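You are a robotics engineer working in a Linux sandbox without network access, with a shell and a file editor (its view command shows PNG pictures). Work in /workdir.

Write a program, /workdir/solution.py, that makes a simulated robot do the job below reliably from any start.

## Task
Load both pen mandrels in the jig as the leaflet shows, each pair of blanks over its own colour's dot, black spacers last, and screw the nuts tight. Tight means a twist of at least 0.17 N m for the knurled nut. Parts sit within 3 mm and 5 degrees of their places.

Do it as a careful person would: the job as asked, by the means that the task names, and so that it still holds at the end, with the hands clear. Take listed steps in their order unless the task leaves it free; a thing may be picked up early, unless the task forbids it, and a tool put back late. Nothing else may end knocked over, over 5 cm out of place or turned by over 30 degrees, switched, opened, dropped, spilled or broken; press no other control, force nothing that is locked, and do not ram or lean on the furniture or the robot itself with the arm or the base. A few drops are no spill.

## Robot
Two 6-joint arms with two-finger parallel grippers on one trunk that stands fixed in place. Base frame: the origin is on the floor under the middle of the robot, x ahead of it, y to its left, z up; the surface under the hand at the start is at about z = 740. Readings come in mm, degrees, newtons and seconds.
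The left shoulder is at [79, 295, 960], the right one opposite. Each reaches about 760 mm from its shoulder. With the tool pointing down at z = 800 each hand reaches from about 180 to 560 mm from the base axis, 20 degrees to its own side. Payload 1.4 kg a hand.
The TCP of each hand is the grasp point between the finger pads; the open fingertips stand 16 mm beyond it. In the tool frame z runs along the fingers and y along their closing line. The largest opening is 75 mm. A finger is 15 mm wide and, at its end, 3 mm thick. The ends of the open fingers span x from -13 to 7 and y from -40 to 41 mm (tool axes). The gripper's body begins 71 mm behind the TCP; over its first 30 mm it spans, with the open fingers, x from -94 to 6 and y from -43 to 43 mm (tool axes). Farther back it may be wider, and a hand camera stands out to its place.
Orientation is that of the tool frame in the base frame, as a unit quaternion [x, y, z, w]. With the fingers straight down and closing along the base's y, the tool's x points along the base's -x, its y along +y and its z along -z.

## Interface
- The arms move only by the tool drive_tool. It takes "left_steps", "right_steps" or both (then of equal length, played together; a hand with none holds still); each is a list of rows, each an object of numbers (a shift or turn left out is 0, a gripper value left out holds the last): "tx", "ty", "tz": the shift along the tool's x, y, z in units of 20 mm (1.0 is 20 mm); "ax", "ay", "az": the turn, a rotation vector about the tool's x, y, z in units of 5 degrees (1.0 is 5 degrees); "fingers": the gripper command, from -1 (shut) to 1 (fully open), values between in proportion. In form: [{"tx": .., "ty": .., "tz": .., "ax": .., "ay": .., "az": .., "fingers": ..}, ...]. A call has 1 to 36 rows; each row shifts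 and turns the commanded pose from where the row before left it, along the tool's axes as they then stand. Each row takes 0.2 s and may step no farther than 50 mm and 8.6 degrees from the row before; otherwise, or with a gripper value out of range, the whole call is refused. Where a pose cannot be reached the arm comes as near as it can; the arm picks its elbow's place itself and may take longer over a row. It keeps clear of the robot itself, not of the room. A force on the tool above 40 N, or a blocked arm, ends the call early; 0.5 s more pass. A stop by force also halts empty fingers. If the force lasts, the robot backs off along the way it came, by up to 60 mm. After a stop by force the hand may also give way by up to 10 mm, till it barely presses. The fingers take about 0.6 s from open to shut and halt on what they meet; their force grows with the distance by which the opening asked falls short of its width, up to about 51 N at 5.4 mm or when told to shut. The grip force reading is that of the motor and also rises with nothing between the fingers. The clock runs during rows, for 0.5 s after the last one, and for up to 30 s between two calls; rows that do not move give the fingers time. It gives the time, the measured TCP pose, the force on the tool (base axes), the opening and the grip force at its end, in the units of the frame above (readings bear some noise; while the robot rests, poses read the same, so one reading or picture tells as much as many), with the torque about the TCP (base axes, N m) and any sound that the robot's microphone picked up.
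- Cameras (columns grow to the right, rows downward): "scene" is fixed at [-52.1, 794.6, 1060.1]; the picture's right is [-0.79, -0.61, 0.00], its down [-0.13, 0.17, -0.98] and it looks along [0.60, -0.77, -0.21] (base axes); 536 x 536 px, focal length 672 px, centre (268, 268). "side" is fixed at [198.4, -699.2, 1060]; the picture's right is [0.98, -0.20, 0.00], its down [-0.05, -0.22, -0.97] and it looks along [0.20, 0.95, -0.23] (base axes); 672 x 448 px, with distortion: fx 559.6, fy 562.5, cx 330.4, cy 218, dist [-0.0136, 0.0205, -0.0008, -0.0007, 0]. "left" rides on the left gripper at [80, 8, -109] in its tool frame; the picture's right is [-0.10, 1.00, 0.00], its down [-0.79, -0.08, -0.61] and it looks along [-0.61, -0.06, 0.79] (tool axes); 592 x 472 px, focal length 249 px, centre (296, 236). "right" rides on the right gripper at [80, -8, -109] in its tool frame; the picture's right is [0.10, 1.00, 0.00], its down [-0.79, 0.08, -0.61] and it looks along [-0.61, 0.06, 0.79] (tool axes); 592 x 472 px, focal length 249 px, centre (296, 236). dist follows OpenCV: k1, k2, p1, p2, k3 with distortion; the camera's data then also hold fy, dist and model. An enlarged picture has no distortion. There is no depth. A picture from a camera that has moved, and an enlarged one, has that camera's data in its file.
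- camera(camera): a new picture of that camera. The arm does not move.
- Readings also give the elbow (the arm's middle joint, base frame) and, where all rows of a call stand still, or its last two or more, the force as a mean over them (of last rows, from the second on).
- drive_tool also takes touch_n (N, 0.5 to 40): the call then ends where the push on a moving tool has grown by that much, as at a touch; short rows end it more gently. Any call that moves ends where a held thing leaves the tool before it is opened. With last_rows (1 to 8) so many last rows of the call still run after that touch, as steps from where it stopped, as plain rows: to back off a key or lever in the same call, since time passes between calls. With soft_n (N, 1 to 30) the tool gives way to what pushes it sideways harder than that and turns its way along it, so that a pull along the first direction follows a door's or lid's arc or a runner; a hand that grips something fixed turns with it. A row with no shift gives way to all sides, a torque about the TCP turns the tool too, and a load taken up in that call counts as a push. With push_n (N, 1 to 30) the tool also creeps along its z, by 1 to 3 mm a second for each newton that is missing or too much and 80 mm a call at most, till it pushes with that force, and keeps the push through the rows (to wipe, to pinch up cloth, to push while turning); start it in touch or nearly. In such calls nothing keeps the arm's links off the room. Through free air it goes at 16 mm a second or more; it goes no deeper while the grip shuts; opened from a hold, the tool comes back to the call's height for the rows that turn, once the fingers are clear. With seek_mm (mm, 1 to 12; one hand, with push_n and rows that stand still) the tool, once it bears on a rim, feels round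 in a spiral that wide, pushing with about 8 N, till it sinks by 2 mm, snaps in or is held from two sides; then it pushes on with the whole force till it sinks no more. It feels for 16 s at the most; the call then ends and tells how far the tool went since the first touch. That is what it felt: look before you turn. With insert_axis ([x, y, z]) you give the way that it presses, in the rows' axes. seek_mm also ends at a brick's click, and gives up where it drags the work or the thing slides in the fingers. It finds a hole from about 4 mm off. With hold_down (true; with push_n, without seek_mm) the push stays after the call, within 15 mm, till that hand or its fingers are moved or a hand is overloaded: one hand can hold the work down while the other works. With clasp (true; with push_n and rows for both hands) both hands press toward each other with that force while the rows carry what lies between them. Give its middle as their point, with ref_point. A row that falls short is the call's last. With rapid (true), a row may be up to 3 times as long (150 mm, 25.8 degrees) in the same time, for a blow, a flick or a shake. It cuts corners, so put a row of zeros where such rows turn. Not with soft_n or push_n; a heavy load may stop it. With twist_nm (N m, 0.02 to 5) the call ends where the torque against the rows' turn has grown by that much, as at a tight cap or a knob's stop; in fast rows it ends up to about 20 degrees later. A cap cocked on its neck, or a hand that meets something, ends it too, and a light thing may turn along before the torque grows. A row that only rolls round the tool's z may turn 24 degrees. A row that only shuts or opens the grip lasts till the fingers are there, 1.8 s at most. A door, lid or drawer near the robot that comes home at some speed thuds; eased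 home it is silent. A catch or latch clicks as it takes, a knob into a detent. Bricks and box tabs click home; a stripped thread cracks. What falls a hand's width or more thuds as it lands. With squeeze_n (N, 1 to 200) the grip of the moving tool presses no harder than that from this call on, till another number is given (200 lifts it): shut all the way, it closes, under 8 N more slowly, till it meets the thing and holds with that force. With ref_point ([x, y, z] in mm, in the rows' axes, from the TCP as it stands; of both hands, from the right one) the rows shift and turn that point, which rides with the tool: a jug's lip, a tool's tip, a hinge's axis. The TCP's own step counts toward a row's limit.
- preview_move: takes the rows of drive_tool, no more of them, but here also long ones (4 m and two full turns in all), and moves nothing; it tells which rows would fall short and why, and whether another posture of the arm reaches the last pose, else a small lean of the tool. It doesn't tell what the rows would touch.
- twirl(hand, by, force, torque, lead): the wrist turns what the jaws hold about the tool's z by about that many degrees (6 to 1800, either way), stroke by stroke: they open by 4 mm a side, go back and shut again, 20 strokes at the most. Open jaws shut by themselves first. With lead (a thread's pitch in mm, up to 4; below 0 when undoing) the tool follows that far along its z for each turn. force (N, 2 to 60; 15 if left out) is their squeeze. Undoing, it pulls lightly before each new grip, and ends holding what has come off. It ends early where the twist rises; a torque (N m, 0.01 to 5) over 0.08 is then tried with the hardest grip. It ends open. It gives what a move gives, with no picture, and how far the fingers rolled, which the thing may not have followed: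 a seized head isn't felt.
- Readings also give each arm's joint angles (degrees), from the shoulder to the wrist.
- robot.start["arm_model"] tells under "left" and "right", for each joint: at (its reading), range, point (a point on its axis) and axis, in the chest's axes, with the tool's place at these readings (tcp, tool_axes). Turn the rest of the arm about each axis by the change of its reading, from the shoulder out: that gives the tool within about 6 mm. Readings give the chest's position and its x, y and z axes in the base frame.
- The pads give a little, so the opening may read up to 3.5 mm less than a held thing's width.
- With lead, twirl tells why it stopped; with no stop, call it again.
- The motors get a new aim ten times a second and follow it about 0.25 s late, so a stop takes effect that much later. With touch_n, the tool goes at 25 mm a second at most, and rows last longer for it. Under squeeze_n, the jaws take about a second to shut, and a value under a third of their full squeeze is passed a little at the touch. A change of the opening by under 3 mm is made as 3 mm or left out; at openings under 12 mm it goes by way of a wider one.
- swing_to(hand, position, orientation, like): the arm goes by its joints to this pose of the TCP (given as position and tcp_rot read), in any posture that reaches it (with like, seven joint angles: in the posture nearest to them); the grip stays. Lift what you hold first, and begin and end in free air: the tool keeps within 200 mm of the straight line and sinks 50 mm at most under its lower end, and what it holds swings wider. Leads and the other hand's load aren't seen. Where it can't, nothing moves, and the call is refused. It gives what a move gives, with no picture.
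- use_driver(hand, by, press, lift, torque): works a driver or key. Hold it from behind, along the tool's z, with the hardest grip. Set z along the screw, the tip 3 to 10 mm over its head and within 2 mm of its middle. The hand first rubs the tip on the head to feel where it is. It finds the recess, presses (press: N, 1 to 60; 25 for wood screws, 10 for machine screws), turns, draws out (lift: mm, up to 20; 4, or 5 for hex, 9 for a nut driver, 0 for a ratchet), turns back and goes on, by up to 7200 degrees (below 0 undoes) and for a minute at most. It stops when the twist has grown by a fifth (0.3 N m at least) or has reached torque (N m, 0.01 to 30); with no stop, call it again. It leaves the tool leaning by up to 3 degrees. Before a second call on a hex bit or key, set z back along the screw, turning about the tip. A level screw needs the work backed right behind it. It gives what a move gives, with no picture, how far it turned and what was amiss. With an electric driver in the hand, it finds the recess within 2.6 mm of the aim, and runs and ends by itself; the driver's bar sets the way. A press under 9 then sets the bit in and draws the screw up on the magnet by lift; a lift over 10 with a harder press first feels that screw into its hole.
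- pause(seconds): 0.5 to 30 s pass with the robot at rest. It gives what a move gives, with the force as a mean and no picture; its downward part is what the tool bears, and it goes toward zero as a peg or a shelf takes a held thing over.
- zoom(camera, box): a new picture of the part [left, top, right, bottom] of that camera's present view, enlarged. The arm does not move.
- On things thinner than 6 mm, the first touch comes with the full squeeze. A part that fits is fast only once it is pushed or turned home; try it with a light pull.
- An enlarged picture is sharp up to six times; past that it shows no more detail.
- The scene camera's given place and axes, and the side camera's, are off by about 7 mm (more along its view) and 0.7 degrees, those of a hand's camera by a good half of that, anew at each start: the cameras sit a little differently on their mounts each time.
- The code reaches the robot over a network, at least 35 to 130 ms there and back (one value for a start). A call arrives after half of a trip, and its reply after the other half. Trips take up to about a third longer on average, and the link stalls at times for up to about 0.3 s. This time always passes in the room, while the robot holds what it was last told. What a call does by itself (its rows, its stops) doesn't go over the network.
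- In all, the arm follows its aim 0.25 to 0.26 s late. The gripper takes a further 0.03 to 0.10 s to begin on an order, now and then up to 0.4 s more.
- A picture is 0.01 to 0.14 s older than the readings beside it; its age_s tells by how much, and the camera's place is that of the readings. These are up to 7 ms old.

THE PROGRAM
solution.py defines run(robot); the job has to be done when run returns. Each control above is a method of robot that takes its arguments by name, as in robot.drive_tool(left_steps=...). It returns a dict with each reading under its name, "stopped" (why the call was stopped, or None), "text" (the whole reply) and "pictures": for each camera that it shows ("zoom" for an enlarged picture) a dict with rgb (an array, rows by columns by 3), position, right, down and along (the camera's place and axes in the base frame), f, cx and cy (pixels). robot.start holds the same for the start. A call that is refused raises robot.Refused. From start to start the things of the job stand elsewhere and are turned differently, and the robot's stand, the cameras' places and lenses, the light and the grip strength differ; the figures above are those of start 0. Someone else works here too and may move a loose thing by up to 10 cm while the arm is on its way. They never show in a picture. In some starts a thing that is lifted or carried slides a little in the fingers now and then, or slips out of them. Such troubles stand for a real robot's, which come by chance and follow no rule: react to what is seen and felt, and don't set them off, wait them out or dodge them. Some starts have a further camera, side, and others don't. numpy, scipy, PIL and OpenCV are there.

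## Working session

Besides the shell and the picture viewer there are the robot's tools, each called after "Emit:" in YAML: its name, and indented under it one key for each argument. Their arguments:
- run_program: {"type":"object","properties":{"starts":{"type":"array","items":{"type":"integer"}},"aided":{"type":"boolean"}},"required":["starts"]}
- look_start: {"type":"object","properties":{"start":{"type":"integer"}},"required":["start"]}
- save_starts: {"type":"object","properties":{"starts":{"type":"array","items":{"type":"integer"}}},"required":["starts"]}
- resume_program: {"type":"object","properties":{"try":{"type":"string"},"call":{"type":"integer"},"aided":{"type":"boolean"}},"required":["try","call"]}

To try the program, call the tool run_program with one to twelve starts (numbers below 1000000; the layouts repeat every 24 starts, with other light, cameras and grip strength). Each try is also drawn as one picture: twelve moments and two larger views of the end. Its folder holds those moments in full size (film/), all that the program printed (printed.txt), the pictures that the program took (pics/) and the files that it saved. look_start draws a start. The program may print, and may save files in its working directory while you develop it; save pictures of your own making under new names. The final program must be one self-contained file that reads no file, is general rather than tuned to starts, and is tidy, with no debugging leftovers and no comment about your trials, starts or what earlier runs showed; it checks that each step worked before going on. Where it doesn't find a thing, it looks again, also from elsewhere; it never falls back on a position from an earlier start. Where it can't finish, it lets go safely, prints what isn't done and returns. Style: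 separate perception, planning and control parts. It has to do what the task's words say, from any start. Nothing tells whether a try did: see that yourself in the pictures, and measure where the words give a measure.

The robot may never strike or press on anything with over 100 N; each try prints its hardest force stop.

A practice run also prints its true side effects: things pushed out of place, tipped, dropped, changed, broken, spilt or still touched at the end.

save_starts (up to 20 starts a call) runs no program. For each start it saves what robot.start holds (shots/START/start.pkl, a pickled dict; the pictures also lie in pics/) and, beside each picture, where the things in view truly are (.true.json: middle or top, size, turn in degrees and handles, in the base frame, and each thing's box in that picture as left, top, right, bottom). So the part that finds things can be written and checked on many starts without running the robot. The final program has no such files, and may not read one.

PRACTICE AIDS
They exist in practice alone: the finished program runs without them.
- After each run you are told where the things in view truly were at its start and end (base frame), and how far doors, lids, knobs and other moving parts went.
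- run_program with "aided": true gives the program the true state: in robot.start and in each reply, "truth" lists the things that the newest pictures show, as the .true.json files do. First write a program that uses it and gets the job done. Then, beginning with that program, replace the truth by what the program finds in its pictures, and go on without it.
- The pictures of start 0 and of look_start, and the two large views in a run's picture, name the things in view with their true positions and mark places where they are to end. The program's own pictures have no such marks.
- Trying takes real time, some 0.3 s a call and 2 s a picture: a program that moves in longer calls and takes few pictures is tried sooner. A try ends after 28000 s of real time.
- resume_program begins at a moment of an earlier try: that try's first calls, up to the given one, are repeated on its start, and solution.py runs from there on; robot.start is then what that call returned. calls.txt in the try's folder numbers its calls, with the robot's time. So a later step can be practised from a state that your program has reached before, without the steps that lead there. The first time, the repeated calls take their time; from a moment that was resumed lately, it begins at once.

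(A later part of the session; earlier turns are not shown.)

```bash
cd /workdir; cat src/g_skills.py
```

```text
# ======================================================================================
# Skills
# ======================================================================================

LOOSE_SQUEEZE, USUAL_SQUEEZE, FULL_SQUEEZE = 1, 22, 200
SQUEEZE = {"mandrel": FULL_SQUEEZE, "nut": 30}
SNUG, TIGHT = 0.13, 0.28                                 # N m; the job asks for 0.17 at least
NUT_GAP = 46.0
CARRIED = TABLE + JIG_HEIGHT + 14                        # the height of a carried mandrel's lower end
HIGHEST_HOLD = 148.0                                     # on a mandrel; from higher, its hexagon is out of sight
HANGING_HOLD = 172.0                                     # from here up, its tip clears the palm of an upright hand
READY = 7.0                                              # over the tip, which a held part then leaves in sight


def tip_of(stack, bare=MANDREL - 40):
    """A mandrel with the piece to aim by: its tip, or the spacer right under it."""
    if stack.needs == "nut":
        low = stack.filled - HEIGHTS["spacer"]
        return replace(stack.bodies[0], feature=partial(raised_contour, kind="spacer", low=low), pivot=low + 8)
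    return replace(stack.bodies[0], feature=partial(tip_contour, bare=max(bare, stack.filled + 2)), pivot=MANDREL - 6)


class Worker:
    """What one arm can do with the parts."""

    def __init__(self, arm, world):
        self.arm, self.world = arm, world

    # ---- Looking

    def look(self, body, radius, turning=(0, 0, 0), farther=0.03, least=0.55, held=False):
        """A close look at a body that lies within radius mm of where it is thought to be."""
        arm = self.arm
        view = arm.close_view(contour(body, arm.frame.eye)[0], radius)
        screens = [other for other in self.world.of_kind("mandrel", *PARTS) if level_distance(other.at, body.at) > 14
                   and level_distance(other.at, view.eye) < level_distance(body.at, view.eye)]
        for screen in screens + [arm.held] if arm.load and not held else screens:
            for hull in hulls_of(screen):
                view.hide(hull)
        found = locate(body, view, radius, turning, farther, 1.5 * (held and body.height > 30))
        if body.kind == "mandrel" and body.lying:        # its rod looks the same all along
            found = found.moved(found.axes[:, 2] * ((body.middle - found.middle) @ found.axes[:, 2]))
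        if found.score < least:
            raise Unseen(f"the {body.kind} is not seen where it should be")
        return Fix(found, unit(found.middle - view.eye), 1.0 if body.kind in PARTS or body.feature else 2.0, view)

    def holds(self):
        load = self.arm.load
        return load is not None and width_of(load) - 4 < self.arm.gap < width_of(load, 45 * (load.kind in BLANKS)) + 2.5

    @property
    def held_at(self):
        """How far from its lower end the mandrel is held."""
        return self.arm.load.local(ROD_PINCH)[2]

    def find_held_mandrel(self, sunk):
        """Look for the mandrel where it was, then wherever it may have slid, swung and rolled to."""
        arm, hangs = self.arm, self.held_at > HANGING_HOLD
        held = collar_of(arm.held, SOCKET_DEPTH + 2) if sunk and not hangs else shank_of(arm.held)
        pinch = carried(arm.pose, arm.load.point([[0, 0, self.held_at]]) * [1, 0, 1])[0]
        view = arm.close_view(pinch - np.outer([100, 225] if hangs else [20, 105], held.axes[:, 2]), 40 if hangs else 22)
        search = partial(find_pinched, held, pinch, arm.pose[:3, 1], view)
        found = search(self.held_at + evenly(3, 1.5), evenly(1.5, 1.5), evenly(8, 8))
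        if found.score < 0.72:
            holds, swings = (np.arange(165, 237, 5), evenly(21, 1.2)) if hangs else (np.arange(85, 170, 2.5), evenly(24, 3))
            found = max(found, search(holds, swings, np.arange(-30, 30, 7.5)), key=lambda body: body.score + 0.03 * (body is found))
        if found.score > 0.5:
            return found
        if not hangs and shows_bare_rod(held, pinch, view):
            raise Slid("the mandrel has slid through the fingers")
        raise Unseen("the mandrel is not seen in the hand")

    def find_held_part(self, turning):
        """Look for the part where it was, then where it may have slid or swung to."""
        held, pads = self.arm.held, self.arm.pose[:3, 1]
        axis, clear = held.axes[:, 2], 0.48 if held.kind == "steel" else 0.58
        fixes = [self.look(held, 6, turning * axis, farther=0.0, least=0.0, held=True)]
        for swing in (0, 18):
            if fixes[-1].body.score > clear:
                break
            rough = self.look(held.moved(-5 * UP), 15, swing * pads, least=0.0, held=True).body
            fixes.append(self.look(rough, 4, swing / 4 * pads, farther=0.0, least=0.0, held=True))
            fixes[-1].body.score -= 0.08 * bool(swing)
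        fix = max(fixes, key=lambda each: each.body.score)
        if fix.body.score < clear - 0.15:
            raise Unseen(f"the {held.kind} is not seen in the hand")
        found = fix.body
        if found.axes[:, 2] @ axis < 0.998:
            return found
        expected = held.moved(axis * ((found.at - held.at) @ axis))   # unless it has swung, the grip tells its distance too
        blend = combined([Fix(expected, fix.sight, 0.5), fix], 0.5)
        return found.moved(fix.sight * ((blend.middle - found.middle) @ fix.sight))

    def look_at_load(self, turning=0.0, sunk=False):
        """Correct where the held thing sits between the fingers."""
        arm = self.arm
        if not self.holds():
            raise Trouble(f"the {arm.load.kind} is not in the hand")
        found = self.find_held_mandrel(sunk) if arm.load.kind == "mandrel" else self.find_held_part(turning)
        print("   load", (found.at - arm.held.at).round(1), turn_of(found.axes @ arm.held.axes.T).round(1), "%.2f" % found.score)
        arm.load = found.posed(np.linalg.inv(arm.pose) @ found.pose)

    def watch_mandrel(self):
        """A mandrel that slides stays between the fingers, so only a look tells."""
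        before = self.held_at
        try:
            self.look_at_load()
        except Slid:
            raise
        except Unseen:
            return
        if self.held_at > min(before + 8, HIGHEST_HOLD):
            raise Slid("the mandrel has slid in the fingers")

    def carry(self, pose):
        """Take the held thing through free air, to this pose of the tool."""
        self.arm.travel(self.arm.reach(pose), self.watch_mandrel if self.arm.load.kind == "mandrel" else None)

    def holding(self, pose):
        """The tool's pose that puts the held thing at this one."""
        return pose @ np.linalg.inv(self.arm.load.pose)

    # ---- Taking

    def close_on(self, body, grip):
        """Shut the fingers, which pull the body into line with their pads."""
        arm = self.arm
        arm.shut(SQUEEZE.get(body.kind, USUAL_SQUEEZE))
        if not width_of(body) - 4 < arm.gap < width_of(body, 45 * bool(grip.askew)) + 2.5:
            raise Trouble(f"the fingers did not close on the {body.kind} as they should")
        load = body.posed(np.linalg.inv(arm.pose) @ body.pose)
        pinch = load.point([0, 0, grip.height])
        axes = turned(np.degrees(np.cross(load.axes[:, 2], unit(load.axes[:, 2] * [1, 0, 1])))) @ load.axes
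        askew = wrap(bearing(axes[1]), 90) * (body.kind in BLANKS and not grip.askew)
        arm.load = replace(load, at=pinch * [1, 0, 1] - grip.height * axes[:, 2], axes=axes @ yawed(askew))

    def lift(self, part, grip, height):
        """Raise a part just gripped; if it has slid in the fingers, set it back."""
        arm = self.arm
        arm.straight(shifted(arm.pose, height * UP))
        self.look_at_load(45 * bool(grip.askew))
        if arm.load.local(grip.pinch)[2] > part.height + 1.5:
            arm.straight(shifted(arm.pose, min(part.middle[2] - arm.held.middle[2], 0) * UP), step=7)
            arm.open(arm.gap + 2 * JAW_ROOM)
            self.world.bodies.append(part)
            arm.back_off()
            raise Retry(f"the {part.kind} slid in the fingers")

    def raise_mandrel(self):
        """Lift the held mandrel over rack and jig."""
        arm = self.arm
        for _ in range(3):
            arm.straight(shifted(arm.pose, max(CARRIED - arm.held.at[2], 0) * UP))
            self.look_at_load()
            if self.held_at > HIGHEST_HOLD:
                break
            if arm.held.at[2] > CARRIED - 8:
                return
        raise Slid("the mandrel has slid too far in the fingers")

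    def hang_mandrel(self, *way):
        """Ease the grip, go this way and stand the hand up, so that the mandrel swings to hang under it."""
        arm, yaw, held_at = self.arm, self.arm.held.yaw, max(self.held_at, HANGING_HOLD + 1)
        arm.shut(LOOSE_SQUEEZE)
        arm.straight(*way, hanging_pose(arm, (arm.pose, *way)[-1]))
        arm.shut(FULL_SQUEEZE)
        plumb = pose_of(carried(arm.pose, np.array([ROD_PINCH]))[0] - held_at * UP, yawed(yaw))
        arm.load = arm.load.posed(np.linalg.inv(arm.pose) @ plumb)

    def come_from_the_side(self, mandrel, grip, azimuth):
        """Put the open fingers round a standing mandrel; returns it as it was seen."""
        arm, tool = self.arm, grip.tool(azimuth)
        arm.open(30)
        arm.travel(arm.reach(shifted(mandrel.pose @ tool, -STAND_OFF * forward(mandrel.pose @ tool))))
        fixes = [self.look(collar_of(mandrel), 12, 30 * UP)]
        if abs(wrap(fixes[0].body.yaw - mandrel.yaw)) > 12:
            mandrel.at, mandrel.axes = fixes[0].body.at, fixes[0].body.axes
            raise Retry("the mandrel is turned")
        arm.straight(fixes[0].body.pose @ tool)
        found = combined(fixes + [self.look(fixes[0].body, 5, 3 * UP)])
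        arm.settle(found.pose @ tool, 1.0, 2.5)
        return found

    def come_from_above(self, part, grip, azimuth):
        """Put the open fingers round a thing on the table; returns it as it was seen."""
        arm, tool, hover = self.arm, grip.tool(azimuth), hover_height(part, grip) * UP
        turning = UP * (10 if part.lying else 4 * (part.kind in BLANKS))
        if part.kind == "mandrel":
            part = rod_of(part, grip.height)
        arm.open(width_of(part, grip.askew) + 2 * JAW_ROOM)
        arm.travel(arm.reach(shifted(part.pose @ tool, hover)))
        fixes = [self.look(part, 12, turning)]
        found = combined([Fix(part, UP, 0.0), *fixes], 3.0)
        arm.settle(shifted(found.pose @ tool, hover), 2.0, 6.0, 2.0)
        arm.straight(arm.above(found.pose @ tool, 5), step=7)
        for _ in range(3):
            with suppress(Trouble):                      # from this low, a neighbour may hide it
                fixes.append(self.look(found, 5, farther=0.0, least=0.45))
                found = combined(fixes)
            ready = arm.above(found.pose @ tool, 5)
            if np.hypot(*arm.miss(ready)[:2]) < 1.5:
                break
            arm.settle(ready, 1.1, 2.5, 1.5)
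        arm.nod(0.5 - arm.miss(found.pose @ tool)[2])
        print("   pick", arm.miss(found.pose @ tool)[:3])
        return found

    def take(self, body, grip, azimuth):
        arm, standing_mandrel = self.arm, body.kind == "mandrel" and not body.lying
        found = (self.come_from_the_side if standing_mandrel else self.come_from_above)(body, grip, azimuth)
        body.at, body.axes = found.at, found.axes
        if np.linalg.norm(arm.miss(found.pose @ grip.tool(azimuth))[:3]) > 6:
            raise Retry(f"the fingers do not get round the {body.kind}")
        self.close_on(found, grip)
        self.world.bodies.remove(body)
        if standing_mandrel:
            self.raise_mandrel()
        elif body.kind == "mandrel":
            self.hang_mandrel(*shifted(raised(arm.chain, arm.pose, body, grip.height), 6 * UP))
        else:
            self.lift(body, grip, hover_height(body, grip) + 10)

    # ---- Fitting

    def upright_at(self, place, azimuth):
        """The pose of the held thing, upright at a place, with the fingers pointing along azimuth."""
        own = np.linalg.inv(self.arm.load.pose)
        return pose_of(place, yawed(azimuth - bearing(forward(own))))

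    def bring(self, pose, step=6.0):
        """Move the held thing straight to a pose; returns how far above it the thing stays."""
        self.arm.straight(self.holding(pose), step=step)
        return self.arm.held.at[2] - pose[2, 3]

    def retreat(self):
        self.arm.straight(shifted(self.arm.pose, -STAND_OFF * forward(self.arm.pose)))

    def let_go(self):
        self.arm.open(width_of(self.arm.load) + 2 * JAW_ROOM + 2)
        self.retreat()

    def standing_at(self, spot, azimuth):
        """The tool's pose that stands the held part on a spot; where the hand can't get so low, the part leans."""
        part, tool = self.arm.load, self.holding(self.upright_at(np.zeros(3), azimuth))
        lean = max(np.degrees(np.arccos(-tool[2, 2])) - steepest(part), 0)
        return pose_of(spot + PARTS[part.kind][0] * np.sin(np.radians(lean)) * UP, turned(lean * heading(azimuth + 90))) @ tool

    def put_down(self, spot, grip, azimuth):
        arm, hover = self.arm, (self.arm.load.height - grip.height + 27) * UP
        self.carry(shifted(self.standing_at(spot, azimuth), hover))
        with suppress(Unseen):                           # the table stops it in any case
            self.look_at_load()
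        goal = self.standing_at(spot, azimuth)
        arm.straight(arm.above(goal, 6), step=7)
        arm.nod(3 - arm.miss(goal)[2])
        part = Body(arm.load.kind, arm.held.at * [1, 1, 0] + TABLE * UP, yawed(arm.held.yaw))
        arm.open(width_of(part, grip.askew) + 2 * JAW_ROOM)
        arm.straight(shifted(arm.pose, hover), step=7)
        found = self.look(part, 9, 6 * UP * (part.kind in BLANKS)).body
        self.world.bodies.append(replace(found, at=found.at * [1, 1, 0] + TABLE * UP))

    def enter(self, mouth):
        """Feel the held mandrel's taper into a hole."""
        arm = self.arm
        self.carry(self.holding(shifted(mouth, 14 * UP)))
        for offset in feeling_round(2.5):
            self.look_at_load()
            arm.settle(self.holding(shifted(mouth, offset + 3 * UP)), 0.8, 3.0, point=arm.load.at)
            if self.bring(shifted(mouth, offset - 22 * UP)) < 6.5:
                return
            self.bring(shifted(mouth, offset + 4 * UP))
        raise Trouble("the mandrel does not enter its hole")

    def stand_on_table(self):
        """Stand the held mandrel on a free spot."""
        arm = self.arm
        arm.straight(shifted(arm.pose, max(CARRIED - arm.held.at[2], 0) * UP))
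        pose = parking_pose(arm, self.world)
        if pose is None:
            raise Barred("there is no place to stand the mandrel on")
        arm.travel(arm.reach(self.holding(shifted(pose, (CARRIED - TABLE) * UP))))
        self.bring(shifted(pose, 12 * UP))
        with suppress(Unseen):
            self.look_at_load()
        arm.settle(self.holding(shifted(pose, 8 * UP)), 4.0, 4.0, point=arm.load.at, tries=5)
        for depth in range(0, 70, 6):
            left = self.bring(shifted(pose, -depth * UP)) + depth
            print("   lower", depth, "%.1f" % left, arm.held.at.round(1), arm.held.axes[:, 2])
            if left > 5:
                break
        return Body("mandrel", arm.held.at * [1, 1, 0] + TABLE * UP, yawed(arm.held.yaw))

    def set_mandrel_aside(self):
        """Let go of a mandrel where it stands safely, so that it can be gripped anew."""
        arm, hole = self.arm, None
        try:
            self.look_at_load(sunk=True)
            if arm.held.at[2] < TABLE + RACK_HEIGHT - 15 and self.held_at < HANGING_HOLD:
                hole = hole_under(self.world, arm.held.at)
        except Slid:                                     # it may reach down to the table
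            longest = np.clip(arm.pose[2, 3] - TABLE, self.held_at, MANDREL)
            arm.load = arm.load.moved((self.held_at - longest) * arm.load.axes[:, 2])
            hole = hole_under(self.world, arm.pose[:3, 3])
            if hole is None:
                arm.straight(shifted(arm.pose, (CARRIED - TABLE) * UP))
                self.hang_mandrel()
                self.look_at_load()
        except Unseen:
            pass
        self.world.bodies.append(self.stand_on_table() if hole is None else Body("mandrel", hole, yawed(arm.held.yaw)))
        arm.open(FULL_GAP / 2)
        self.retreat()

    def find_socket(self, stack, tool):
        """Place a socket by looking past the held mandrel on both sides."""
        socket, ahead, fixes = Body("socket", stack.socket, self.world.jig.axes), forward(tool), []
        left = np.cross(UP, ahead) * np.sign(np.cross(UP, ahead) @ (self.arm.pose - tool)[:3, 3])
        for side in (45, -45):
            self.carry(shifted(tool, side * left - 70 * ahead))
            fixes.append(self.look(socket, 9))
        return combined(fixes)

    def insert_mandrel(self, stack, azimuth):
        arm, jig = self.arm, self.world.jig
        axes = self.upright_at(stack.socket, azimuth)[:3, :3]
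        axes = yawed(wrap(jig.yaw - bearing(axes[:, 0]), 60)) @ axes
        socket = self.find_socket(stack, self.holding(pose_of(stack.socket + 18 * UP, axes)))
        self.enter(pose_of(socket.at, axes))
        mandrel = Body("mandrel", socket.at - (SHANK + SOCKET_DEPTH) * UP, jig.axes)
        for twist in (0, 5, -5, 10, -10, 18, -18, 0):
            if self.bring(pose_of(mandrel.at - 4 * UP, yawed(twist) @ axes)) < 7.5:
                break
            self.look_at_load(sunk=True)
        self.look_at_load(sunk=True)
        found = arm.held
        print("   stand", (found.point(COLLAR_TOP * UP) - mandrel.point(COLLAR_TOP * UP)).round(1))
        if np.linalg.norm((found.point(SHANK * UP) - mandrel.point(SHANK * UP)) / [7, 7, 2 * SOCKET_DEPTH]) > 1:
            raise Trouble("the mandrel is not in its socket")
        self.world.bodies.append(mandrel)
        self.let_go()
        with suppress(Unseen):
            found = self.look(collar_of(mandrel, SOCKET_DEPTH + 2), 14, 30 * UP, least=0.45).body
        if found.at[2] - mandrel.at[2] > 5:
            mandrel.at, mandrel.axes = mandrel.at + SOCKET_DEPTH * UP, yawed(found.yaw)
            raise Retry("the mandrel stands too high in its socket")
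        stack.bodies.append(mandrel)

    def aim_at_tip(self, stack, azimuth, offset, fixes):
        """Hold the part over the rod, from where a nod puts it on the tip."""
        arm = self.arm
        for attempt in range(8):
            tip = combined(fixes)
            ready = arm.above(self.holding(self.upright_at(tip.top + offset, azimuth)), READY)
            miss = arm.miss(ready, arm.load.at)
            if attempt == 0:
                arm.straight(ready)
                self.look_at_load()
            elif np.hypot(*miss[:2]) < 0.7 + 0.05 * attempt and abs(miss[2]) < 2.5:
                break
            else:
                arm.settle(ready, 0.55, 2.0, 2.0, point=arm.load.at, tries=8)
            fixes.append(self.look(tip, 5, least=0.25))
        stack.shift(tip.top - stack.bodies[0].top)

    def engage(self, stack, azimuth):
        """Put the held part's bore over the rod's tip; a part that meets the tip slides ahead on it."""
        arm = self.arm
        self.carry(self.holding(self.upright_at(stack.bodies[0].top + 26 * UP, azimuth)))
        for ahead in (-0.4, -1.5, -0.4, -3.0, 1.5):
            fixes = [self.look(tip_of(stack), 8, least=0.25)]
            self.aim_at_tip(stack, azimuth, ahead * heading(azimuth), fixes)
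            top = stack.bodies[0].top
            arm.nod(arm.held.at[2] - top[2] + 9)
            print("   engage", ahead, arm.held.at - top, np.array([(f.body.top - top) @ f.sight for f in fixes]).round(1))
            if top[2] - arm.held.at[2] > 4.5 and level_distance(top, arm.held.at) < 5:
                return
            arm.nod(-16)
        raise Trouble(f"the {arm.load.kind} does not go onto the rod")

    def see_seated(self, stack, part):
        """Enter a part in its stack once it is seen to sit there."""
        arm, pose = self.arm, self.arm.pose
        for aside in (0, 25, -25):
            with suppress(Trouble):
                if aside:
                    arm.travel(arm.reach(shifted(pose, aside * pose[:3, 1] - 15 * forward(pose))))
                found = self.look(part, 7, 45 * UP * (part.kind in BLANKS), least=0.42).body
                print("   seated %.2f" % found.score, found.at - part.at, "yaw %.0f" % wrap(found.yaw - self.world.jig.yaw, 90))
                if abs(found.at[2] - part.at[2]) < 5:
                    stack.bodies.append(part)
                    return self.world.bodies.append(part)
        raise Unseen(f"the {part.kind} is not seen on the rod")

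    def look_on_rod(self, stack, kind, grip, azimuth):
        """A part that was lost at the rod may have slid down it."""
        part = Body(kind, np.zeros(3), yawed(azimuth))
        part.at = stack.bodies[0].point(NUT_START * UP) if kind == "nut" else stack.seat(part)
        tool = pose_of(part.at, np.eye(3)) @ grip.tool(azimuth)
        rise = max(stack.entry(part)[2] - part.at[2] - 80, 0)
        self.arm.travel(self.arm.reach(shifted(tool, rise * UP - STAND_OFF * forward(tool))))
        with suppress(Unseen):
            self.see_seated(stack, part)

    def thread_part(self, stack, azimuth):
        """Lead the held part down the rod as far as the hand can go, and let it slide home."""
        arm = self.arm
        self.engage(stack, azimuth)
        top, seat = stack.bodies[0].top, stack.seat(arm.load)
        start, part = self.holding(self.upright_at(top, azimuth)), arm.load.posed(self.upright_at(seat, azimuth))
        depth = free_depth(arm, start, top[2] - seat[2] - 2, self.world)
        arm.straight(shifted(start, -min(depth, part.height + THREAD + 4) * UP))
        apart = 0.0
        with suppress(Unseen):
            apart = level_distance(self.look(tip_of(stack, MANDREL), 12, least=0.4).body.top, arm.held.top)
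        print("   apart %.1f" % apart)
        if apart > 6.5:
            arm.straight(shifted(start, 2 * READY * UP))
            raise Trouble(f"the {part.kind} went past the rod")
        with suppress(Stopped):
            arm.straight(shifted(start, -depth * UP))
        print("   lowered", "%.0f of %.0f" % (depth, top[2] - seat[2]), arm.miss(shifted(start, -depth * UP))[:3].round(1))
        self.let_go()
        self.see_seated(stack, part)

    # ---- The nut

    def start_nut(self, stack, azimuth):
        """Slide the nut down to where the thread takes it, and give it its first turn."""
        arm = self.arm
        self.engage(stack, azimuth)
        seat = stack.bodies[0].point([0, 0, NUT_START])
        nut, start = arm.load.posed(self.upright_at(seat, azimuth)), self.holding(self.upright_at(seat - UP, azimuth))
        with suppress(Stopped):
            arm.nod(arm.held.at[2] - seat[2] + 3)
            arm.swing(start, seat, 0, max(free_turn(arm, start, seat, self.world.solids(stack.bodies)), -90), twist_nm=SNUG)
        arm.open(NUT_GAP)
        arm.swing(start, seat, -arm.miss(start)[5], 0, 8)
        self.retreat()
        self.see_seated(stack, nut)

    def wrench(self, start, centre):
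        """Turn a snug nut in small steps; returns the greatest twist that two readings agreed on."""
        arm = self.arm
        arm.swing(start, centre, 0, -6, 3)
        idle = max(0.02, arm.twist)
        arm.shut(FULL_SQUEEZE)
        twists, gaps = [0.0], []
        for angle in np.arange(-6, -50, -2.0):
            arm.swing(start, centre, angle, angle - 2)
            twists.append(arm.twist - idle)
            gaps.append(arm.gap)
            if twists[-1] > TIGHT:
                arm.send([{}])
                twists[-1] = min(twists[-1], arm.twist - idle + 0.03)
            if twists[-1] > TIGHT or arm.gap < 2 * PARTS["nut"][0] - 4:
                break
        print("   wrench idle %.2f" % idle, np.array(twists), np.array(gaps))
        return max(twists)

    def line_up(self, stack, tool, look):
        """Put the open fingers round the nut; returns the tool's pose."""
        arm, nut = self.arm, stack.bodies[-1]
        if look:
            arm.resync()
            with suppress(Unseen):
                stack.shift((self.look(nut, 4, farther=0.0, least=0.35).body.at - nut.at) * [0.5, 0.5, 1])
        arm.settle(nut.pose @ tool, 1.8, 3.0, 2.0, tries=5)
        return nut.pose @ tool

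    def screw_down(self, stack, grip, azimuth):
        """Turn the nut stroke by stroke till it is snug, then wrench it tight."""
        arm, nut, tool = self.arm, stack.bodies[-1], grip.tool(azimuth)
        nut.axes = np.eye(3)
        arm.open(NUT_GAP)
        arm.travel(arm.reach(shifted(nut.pose @ tool, -STAND_OFF * forward(tool))))
        stack.shift(self.look(nut, 8, least=0.35).body.at - nut.at)
        arm.straight(nut.pose @ tool)
        sweep = free_turn(arm, nut.pose @ tool, nut.at, self.world.solids(stack.bodies))
        twist = 0.0
        for stroke in range(12 + int(8 * 360 / max(-sweep, 30))):
            start = self.line_up(stack, tool, twist > SNUG or stroke % 3 == 0)
            try:
                if twist >= SNUG:
                    twist = self.wrench(start, nut.at)
                else:
                    arm.shut(USUAL_SQUEEZE)
                    arm.swing(start, nut.at, 0, sweep, twist_nm=SNUG)
            except Stopped:
                twist = SNUG
            angle = -arm.miss(start)[5]
            print("   stroke", stroke, "%.0f" % angle, arm.gap, "%.2f" % twist, "over spacer %.1f" % (nut.at[2] - stack.bodies[-2].top[2]))
            nut.at = nut.at + angle / 360 * PITCH * UP
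            arm.open(NUT_GAP)
            arm.swing(start, nut.at, angle, 0, 8)
            if twist > TIGHT:
                stack.tight = True
                return self.retreat()
        raise Trouble("the nut does not get tight")
```

```bash
cd /workdir; cat src/h_job.py; cat dev/ev_lie.py; cat dev/x_inject.py
```

```text
# ======================================================================================
# The job
# ======================================================================================

class Job:
    MOST_SETBACKS = 20

    def __init__(self, robot):
        self.world = World()
        self.arms = [Arm(robot, side, self.world) for side in ("left", "right")]
        self.survey = Survey(self.arms, self.world)
        self.worker, self.transfer = None, None          # these stay set while a step is unfinished
        self.lost, self.doubted = None, []

    def call_up(self, arm):
        self.survey.take_turn(arm)
        self.worker = Worker(arm, self.world)
        return self.worker

    def take(self, transfer):
        worker, body = self.call_up(transfer.arm), transfer.body
        try:
            worker.take(body, transfer.grip, transfer.taking)
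        except Trouble as trouble:
            self.world.mishaps.append((transfer.arm.chain, body.pose @ transfer.grip.tool(transfer.taking)))
            if not isinstance(trouble, (Retry, Barred)):
                self.doubt(body)
            raise

    def doubt(self, body):
        """A thing that was not where the map has it is taken off the map; one in a hole only the third time."""
        self.doubted.append(body)
        if body in self.world.bodies and (hole_under(self.world, body.at) is None or self.doubted.count(body) > 2):
            self.world.bodies.remove(body)

    def deliver(self, transfer):
        worker, goal, grip, kind = self.worker, transfer.goal, transfer.grip, transfer.body.kind
        if goal is None:
            return worker.set_mandrel_aside()
        if isinstance(goal, Body):
            return worker.put_down(goal.at, grip, goal.yaw + transfer.leaving + grip.askew)
        fit_in = {"mandrel": worker.insert_mandrel, "nut": worker.start_nut}.get(kind, worker.thread_part)
        for attempts_left in (3, 2, 1, 0):
            try:
                return fit_in(goal, self.world.jig.yaw + transfer.leaving)
            except Trouble as trouble:
                if not worker.holds():
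                    raise
                if not attempts_left:
                    entry = pose_of(goal.entry(transfer.body), self.world.jig.axes)
                    self.world.mishaps.append((transfer.arm.chain, entry @ grip.tool(transfer.leaving)))
                    raise
                print(f"Trying again: {trouble}.")
            if kind == "mandrel":
                worker.raise_mandrel()
            else:
                worker.arm.back_off()

    def recover(self):
        """Get the hand empty and into the open after a setback."""
        worker, arm, transfer = self.worker, self.worker.arm, self.transfer
        kind, goal, self.lost = transfer.body.kind, transfer.goal, arm.pose[:3, 3]
        if worker.holds() and kind == "mandrel":
            return worker.set_mandrel_aside()
        if worker.holds():
            arm.back_off()
            return worker.put_down(transfer.body.middle * [1, 1, 0] + TABLE * UP, transfer.grip,
                                   transfer.body.yaw + transfer.taking + transfer.grip.askew)
        arm.open(min(arm.gap + 2 * JAW_ROOM, FULL_GAP))
        arm.back_off()
        if (isinstance(goal, Stack) and goal.bodies and goal.needs == kind and kind in self.world.missing()
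                and level_distance(self.lost, goal.socket) < 80):
            worker.look_on_rod(goal, kind, transfer.grip, self.world.jig.yaw + transfer.leaving)

    def step(self):
        """Do the next thing that is left to do."""
        loose_nuts = [stack for stack in self.world.stacks if stack.needs is None and not stack.tight]
        if self.worker:
            self.recover()
        elif self.world.missing():
            self.survey.review(self.world.jig.at if self.lost is None else self.lost)
        elif loose_nuts:
            arm, grip, azimuth = best_wrench(self.arms, self.world, loose_nuts[0])
            self.call_up(arm).screw_down(loose_nuts[0], grip, azimuth)
        else:
            transfer = next_transfer(self.arms, self.world)
            if transfer is None:
                raise Hopeless("no hand can get at the next part")
            self.transfer = transfer
            self.take(transfer)
            self.deliver(transfer)
        self.worker = None

    def work(self):
        self.survey.run()
        setbacks = 0
        while self.worker or not all(stack.tight for stack in self.world.stacks):
            try:
                self.step()
            except Trouble as trouble:
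                print(f"Setback: {trouble}.")
                setbacks += 1
                if setbacks > self.MOST_SETBACKS:
                    raise Hopeless("there were too many setbacks") from trouble

    def finish(self):
        """Leave the hands empty and clear, and tell what is left undone."""
        for _ in range(2):
            with suppress(Trouble):
                if self.worker:
                    self.recover()
                self.worker = None
        for arm in self.arms:
            with suppress(Trouble):
                arm.park()
        for stack in self.world.stacks:
            if stack.needs:
                print(f"The {stack.colour} side still lacks: {', '.join(ORDER[len(stack.bodies):])}.")
            elif not stack.tight:
                print(f"The nut on the {stack.colour} side is not tight.")


def run(robot):
    job = Job(robot)
    try:
        job.work()
        print("Both mandrels are loaded and their nuts are tight.")
    except (Hopeless, Trouble) as reason:
        print(f"The job is not done: {reason}.")
    job.finish()
import sys
exec(open('/workdir/dev/ld.py').read())
kind=sys.argv[1]; rng=np.random.default_rng(1); ok=n=0
for d in sys.argv[2:]:
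    J=job(d); W=J.world; W.mishaps=[]
    if kind=='mandrel':
        for s in W.stacks: s.bodies=s.bodies[:0]
        W.bodies=[b for b in W.bodies if b.at[2]<760 and b.kind!='mandrel' or b is W.of_kind('mandrel')[0]]
    out=[]
    for t in range(400):
        b=resting_poses(kind)[0]; b=replace(b,feature=None,pivot=None)
        spot=W.spots[rng.integers(len(W.spots))]+np.r_[rng.normal(size=2)*25,0]
        b=b.moved(0.,rng.uniform(0,360)*UP); b=b.moved((spot-b.at)*[1,1,0])
        pts=b.point(np.outer(np.linspace(0,b.height,12),UP))
        if distances(pts,W.solids()).min()<(12 if kind=='mandrel' else PARTS[kind][0]+2) or b.at[0]<200: continue
        W2=W.changed([],[b]); t0=time.time()
        if kind=='mandrel': T=raising(J.arms,W2,b)
        else:
            b2=handier(J.arms,W,b); W2=W.changed([],[b2]); T=bring_out(J.arms,W2,[b2],W2.stacks[:1]); b=b2
        n+=1; ok+=T is not None
        out.append('%s:%d:%s'%(b.middle[:2].round().astype(int),bearing(b.axes[:,2]),T and ('%s%d/%.0f'%(T.arm.side[0],T.grip.tilt,T.cost) if T.body is b else 'other')))
        if len(out)>=8: break
    print(d,' '.join(out).replace('[ ','['))
print(ok,'of',n)
# lets go of held things on purpose, to practise finding them again
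KINDS={'mandrel':2,'steel':1,'yellow':1,'purple':0,'brass':1,'spacer':1,'nut':1}
INJ={'left':None,'rng':None}
_take3=Job.take
def take3(s,T):
    if INJ['rng'] is None: INJ['rng']=np.random.default_rng(int(abs(s.arms[0].robot.start['left_position'][0])*10)+SEED)
    INJ['left']=None; _take3(s,T)
    if KINDS[T.body.kind]>0 and isinstance(T.goal,Stack):
        KINDS[T.body.kind]-=1; INJ['left']=int(INJ['rng'].integers(8,36) if T.body.kind=='mandrel' else INJ['rng'].integers(2,16))
Job.take=take3
_rec=Job.recover
def rec(s): INJ['left']=None; return _rec(s)
Job.recover=rec
_drive=Arm.drive
SEED=0
def drive(s,aims,**o):
    if INJ['left'] is None or s.load is None or o: return _drive(s,aims,**o)
    if len(aims)<=INJ['left']:
        INJ['left']-=len(aims); return _drive(s,aims,**o)
    k=max(INJ['left'],1); INJ['left']=None; _drive(s,aims[:k])
    topple=s.load.kind=='mandrel' and KINDS['mandrel']==0 and TOPPLE
    print('   INJECT',s.load.kind,s.pose[:3,3].round(),'call',s.robot.n,'topple' if topple else '')
    if topple:
        s.straight(pose_of(s.pose[:3,3]+60*UP,s.pose[:3,:3]@turned([0,INJ['rng'].choice([-12,12]),INJ['rng'].choice([-14,14])])))
        s.read(s.robot.drive_tool(**{s.side+'_steps':[{'fingers':.5},{},{},{}]}))
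    else: s.read(s.robot.drive_tool(**{s.side+'_steps':[{'fingers':2*(s.gap+7)/75-1}]}))
    s.read(s.robot.drive_tool(**{s.side+'_steps':[{'fingers':-1.}]}))
    if s.gap<2: raise Stopped('the held thing left (on purpose)')
    if len(aims)>k: _drive(s,aims[k:])
Arm.drive=drive
TOPPLE=True
```

```bash
cd /workdir; cat dev/ld.py; cat src/e_control.py
```

```text
exec(open('/workdir/dev/lib.py').read()); _l=locate,find_pinched; exec(open('/workdir/dev/hooks.py').read()); locate,find_pinched=_l
def job(d): return undump('/workdir/runs/%s/job.pkl'%d)

# ======================================================================================
# Control
# ======================================================================================

# Degrees by which each joint trails its aim: without load, for each N m of load, and to one side.
FRICTION = np.array([0.37, 0.65, 1.0, 0.75, 0.85, 0.85])
LOAD_FRICTION = np.array([0, 0.095, 0, 0.25, 0, 0])
BIAS = np.array([0.0, -0.35, -0.1, 0.0, 0.0, 0.0])
COMPLIANCE = np.array([0, 0.6, 0.7, 5, 5, 5])             # degrees for each N m that a held thing adds
STICTION = np.array([0.45, 0.6, 0.45, 0.4, 0.4, 0.35])
TAP_GAIN = np.array([0.45, 0.38, 0.48, 0.4, 0.42, 0.38])   # how far a joint follows a tap of one row
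GEAR_PLAY, READING_NOISE = 0.15, 0.1
STRETCHED = 44.0                                         # with the elbow straighter, a tap throws the hand about
STAGE = 40.0


class Arm:
    """One arm with its hand and camera."""

    def __init__(self, robot, side, world):
        self.robot, self.side, self.world = robot, side, world
        self.chain = Chain(robot.start, side)
        self.play, self.joints, self.load = np.zeros(6), self.chain.zero, None
        self.stiction = np.array([STICTION] * 2)         # downward and upward, as last felt
        self.drift = np.zeros(6)                         # by how much moves have lately missed
        self.read(robot.start)
        self.aim = self.joints
        self.command = self.chain.read_pose(self.joints)

    # ---- Readings

    def read(self, reply):
        self.reply = reply
        pose = pose_of(self.reading("position"), Rotation.from_quat(self.reading("tcp_rot")).as_matrix())
        self.moved_to(self.chain.joints_at(pose, self.reading("joint angles")[JOINTS], [0.05] * 3 + [0.1] * 3))

    def reading(self, name):
        return np.array(self.reply[f"{self.side}_{name}"], float)

    def moved_to(self, joints):
        change = joints - self.joints
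        self.play = np.clip(self.play + change * (np.abs(change) > READING_NOISE) / GEAR_PLAY, -1, 1)
        self.joints = joints

    gap = property(lambda self: float(self.reading("finger_gap")))
    twist = property(lambda self: float(self.reading("torque")[2]))
    pose = property(lambda self: self.chain.pose(self.joints, self.play))
    held = property(lambda self: self.load.posed(self.pose @ self.load.pose))

    def view(self, box):
        """An enlarged picture, with the camera where it truly is."""
        view = View(self.robot.zoom(camera=self.side, box=[int(edge) for edge in box])["pictures"]["zoom"])
        tool = view.pose @ np.linalg.inv(self.chain.read_mount)
        self.moved_to(self.chain.joints_at(tool, self.joints, [0.05] * 3 + [0.01] * 3))
        view.pose = self.pose @ self.chain.mount()
        return view

    def wide_view(self):
        """The half of the picture that the hand leaves free, at twice the size."""
        width, height = self.frame.size // 2
        left, right = self.view((0, 0, width, height)), self.view((width, 0, 2 * width, height))
        gain = np.median((left.rgb[:, -1] + 1.0) / (right.rgb[:, 0] + 1.0), 0)
        halves = [left.rgb / np.maximum(gain, 1), right.rgb * np.minimum(gain, 1)]
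        left.rgb, left.pose = np.hstack(halves).round().astype(np.uint8), right.pose
        return left

    def close_view(self, points, border=8.0):
        """An enlarged picture of these points, with a border in mm."""
        frame = self.frame
        pixels = frame.project(points)
        reach = np.ptp(pixels, axis=0) / 2 + border * frame.focal / frame.depth(points).min()
        half = frame.size / 2 * np.clip((2 * reach / frame.size).max(), 1 / 6, 1)
        middle = np.clip((pixels.min(0) + pixels.max(0)) / 2, half, frame.size - half)
        return self.view(np.r_[middle - half, middle + half].round())

    @property
    def frame(self):
        """The camera as it now stands, without a new picture."""
        view = copy(self.chain.lens)
        view.pose = self.pose @ self.chain.mount()
        return view

    # ---- Moves

    def rows_to(self, aim, rapid):
        """The rows that take the commanded pose to these joint aims."""
        goal, rows = self.chain.read_pose(aim), []
        shift, turn = np.split(difference(goal, self.command), 2)
        count = int(max(np.linalg.norm(shift) / 49, np.linalg.norm(turn) / 8.5) / (1 + 2 * rapid)) + 1
        for _ in range(count):
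            values = np.r_[shift @ self.command[:3, :3] / 20, turn @ self.command[:3, :3] / 5] / count
            rows.append(dict(zip(("tx", "ty", "tz", "ax", "ay", "az"), values.tolist())))
            self.command = pose_of(self.command[:3, 3] + shift / count, turned(turn / count) @ self.command[:3, :3])
        self.command, self.aim = goal, aim
        self.moved_to(np.clip(self.joints, aim - 3.5 * FRICTION, aim + 3.5 * FRICTION))
        return rows

    def drive(self, aims, **options):
        """Go through joint aims, a row each."""
        self.send([row for aim in aims for row in self.rows_to(aim, "rapid" in options)], **options)

    def send(self, rows, **options):
        for first in range(0, len(rows), 36):
            self.read(self.robot.drive_tool(**{f"{self.side}_steps": rows[first:first + 36]}, **options))
            stopped = self.reply["stopped"] or any("out of reach" in key for key in self.reply) and "out of reach"
            if stopped:
                self.aim, self.command = self.joints, self.chain.read_pose(self.joints)
                self.resync()
                raise Stopped(f"the {self.side} arm was stopped: {stopped}")

    def resync(self):
        """Tell the arm its commanded pose outright; rows only tell it steps, whose errors add up."""
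        with suppress(self.robot.Refused):
            self.read(self.robot.swing_to(hand=self.side, position=self.command[:3, 3].tolist(),
                                          orientation=Rotation.from_matrix(self.command[:3, :3]).as_quat().tolist(),
                                          like=self.reading("joint angles").tolist()))

    def friction(self, joints):
        return FRICTION + LOAD_FRICTION * np.abs(self.chain.loads(joints))

    def bias(self, joints):
        """The middle of the friction's band: the aim that leaves each joint free of it."""
        if self.load is None:
            return BIAS + self.drift
        lifts = np.degrees(self.chain.jacobian(self.chain.links(joints), self.load.middle)[..., 2, :]) / 1000
        return BIAS + self.drift + COMPLIANCE * WEIGHTS[self.load.kind] * lifts

    def glide(self, way, rest=2, **options):
        """Go through joint poses, a row each, with aims that lead them by the friction."""
        way = np.vstack([way] + [way[-1]] * rest)
        leads = [np.clip((self.aim - self.bias(self.joints) - self.joints) / self.friction(self.joints), -1, 1)]
        for step in np.diff(way, axis=0, prepend=[self.joints]):
            leads.append(np.clip(leads[-1] + step / 0.15, -1, 1))
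        self.drive(way + self.bias(way) + leads[1:] * self.friction(way), **options)

    def tap(self, wanted):
        """Move the joints by small angles: a short, strong aim breaks their friction."""
        before, way = self.joints, np.sign(wanted)
        index = (way > 0).astype(int), np.arange(6)
        middle = before + self.bias(before)
        kick = way * (self.friction(before) + self.stiction[index]) + wanted / TAP_GAIN
        self.drive([middle, middle + kick, middle + wanted, middle + wanted], rapid=True)
        self.play[0] = 0.0                               # the jolt leaves the first joint anywhere in its play
        short = (np.abs(wanted) - (self.joints - before) * way) * np.abs(way)
        stuck = (short > 0.85 * np.abs(wanted)) & (way != 0)
        self.stiction[index] = np.clip(self.stiction[index] + 0.1 * stuck + np.clip(short, -0.25, 0.1) / 2, -0.3, 1.1)

    def miss(self, goal, point=(0, 0, 0)):
        """The shift of a point of the tool, and the turn, that would take the tool to the goal."""
        offset = pose_of(point, np.eye(3))
        return difference(goal @ offset, self.pose @ offset)

    def settle(self, goal, level, upright, turn=1.0, point=(0, 0, 0), tries=16):
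        """Bring the tool within these tolerances of the goal; tells whether that was reached."""
        allowed, stretched = np.array([level, level, upright, turn, turn, turn]), self.joints[2] < STRETCHED
        for _ in range(2 if stretched else tries):
            miss = self.miss(goal, point) / allowed
            if np.linalg.norm(miss) < 1:
                return True
            slope = self.chain.jacobian(self.chain.links(self.joints), point) / allowed[:, None]
            effects = np.linalg.norm(slope, axis=0)
            for held_still in (1e6, 0.0):                # the first joint has most play, so it is spared if it can be
                wanted = np.linalg.solve(slope.T @ slope + np.diag(0.03 * effects ** 2 + 0.3 + held_still * np.eye(6)[0]),
                                         slope.T @ miss)
                if np.linalg.norm(miss - slope @ wanted) < 0.8:
                    break
            if stretched or np.abs(wanted[:3]).max() > 1.0 or np.abs(wanted).max() > 2.0:
                self.follow([self.reach(goal)], 12)
            else:
                worth = np.abs(wanted) * effects
                self.tap(np.clip(wanted, -0.6, 0.6) * (worth > min(0.3, worth.max() / 2)))
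        return np.linalg.norm(self.miss(goal, point) / allowed) < 1

    def follow(self, way, step=45.0, rest=2):
        self.glide(paced([self.joints, *way], step), rest)

    def straight(self, *goals, step=9.0, **options):
        """Move the tool along straight lines through these poses."""
        pose, poses = self.pose, []
        for goal in goals:
            change = difference(goal, pose)
            count = int(np.linalg.norm(change * TURN_WEIGHT) / step) + 2
            shares = np.linspace(0, 1, count + 1)[1:, None]
            poses += list(pose_of(pose[:3, 3] + shares * change[:3], turned(shares * change[3:]) @ pose[:3, :3]))
            pose = goal
        way, reached = self.chain.solve(np.array(poses), self.joints)
        if not reached.all():
            raise Barred(f"the {self.side} arm can't go straight to its goal")
        self.glide(way, **options)

    def nodded(self, joints, depth):
        """These joints, with the hand lowered by the shoulder alone."""
        return joints + [0, -depth / self.chain.jacobian(self.chain.links(joints))[2, 1], 0, 0, 0, 0]

    def nod(self, depth):
        """Lower the hand in a way that lets no other joint stray."""
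        self.glide(np.linspace(self.joints, self.nodded(self.joints, depth), 6)[1:])

    def above(self, pose, depth):
        """The pose from which a nod of that depth leads to this one."""
        return self.chain.pose(self.nodded(self.reach(pose), -depth))

    def swing(self, pose, centre, first, last, step=6.0, **options):
        """Turn the tool from a pose about the upright through centre, from one angle to another."""
        count = int(abs(last - first) / step) + 2
        angles = np.interp(np.arange(1.0, count + 1), [0, 1, count - 1, count], [0, 0.5, count - 1.5, count - 1]) / (count - 1)
        way, reached = self.chain.solve(swung(pose, centre, first + angles * (last - first)))
        if not reached.all():
            raise Barred(f"the {self.side} arm can't swing round the nut")
        self.glide(way, **options)

    def back_off(self):
        """Out from between the things, by the way that leaves most room."""
        steps, options = np.linspace(0.2, 1, 5)[:, None], []
        for back, up in ((0, 50), (STAND_OFF, 0), (STAND_OFF, 20), (30, 45), (0, 20)):
            goals = shifted(self.pose, steps * (up * UP - back * forward(self.pose)))
            joints, reached = self.chain.solve(goals, self.joints)
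            if reached.all():
                options.append((clearance(self.chain, joints, self.world.solids(), self.gap, self.load).sum(), goals[-1]))
        if options:
            self.straight(max(options, key=lambda option: option[0])[1])

    def travel(self, goal, watch=None):
        """Go through free air to these joint readings; watch is called after each short stage."""
        self.resync()
        way = route(self.chain, self.joints, goal, self.world.solids(), self.gap, self.load)
        if way is None:
            raise Barred(f"the {self.side} arm has no free way")
        if watch:
            rows = paced(way, 25)
            gone = np.linalg.norm(np.diff(self.chain.pose(rows)[:, :3, 3], axis=0), axis=1).cumsum()
            for stage in np.split(rows, np.flatnonzero(np.diff(gone // STAGE, prepend=0)) + 1):
                self.glide(stage)
                watch()
        else:
            self.follow(way[1:])
            self.drift += 0.2 * np.clip(goal - self.joints, -1, 1) * (np.abs(goal - way[-2]) > 1.5)

    def reach(self, pose):
        """Joint readings for a pose near the present one, or else in the usual posture."""
        for near in (self.joints, None)[::1 if level_distance(pose[:3, 3], self.pose[:3, 3]) < 100 else -1]:
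            joints, reached = self.chain.solve(pose, near)
            if reached:
                return joints
        raise Barred(f"the {self.side} arm can't reach its goal")

    def rise(self):
        """From the start, straight up to over the tallest thing."""
        place = self.pose[:3, 3] * [1, 1, 0] + (TABLE + 312) * UP
        axes = tool_axes(bearing(place - self.chain.points[0]), 22)
        self.follow([self.chain.solve(pose_of(place, axes), self.joints)[0]])

    def park(self):
        """Out of the other arm's way."""
        outward = np.sign(self.chain.points[0, 1]) * 60
        place = self.chain.points[0] * [1, 1, 0] + 290 * heading(outward) + (TABLE + 315) * UP
        goal = self.chain.solve(pose_of(place, tool_axes(outward, 20)))[0]
        if span(goal, self.joints) > 60:
            self.travel(goal)

    # ---- Fingers

    def work_fingers(self, fingers, **options):
        with suppress(Stopped):                          # a stop halts the fingers, but eases the arm
            return self.send([{"fingers": fingers}, {}], **options)
        self.send([{"fingers": fingers}, {}], **options)

    def open(self, gap=FULL_GAP):
        self.load = None
        self.work_fingers(2 * min(gap / FULL_GAP, 1.0) - 1)

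    def shut(self, force):
        self.work_fingers(-1.0, squeeze_n=force)
```

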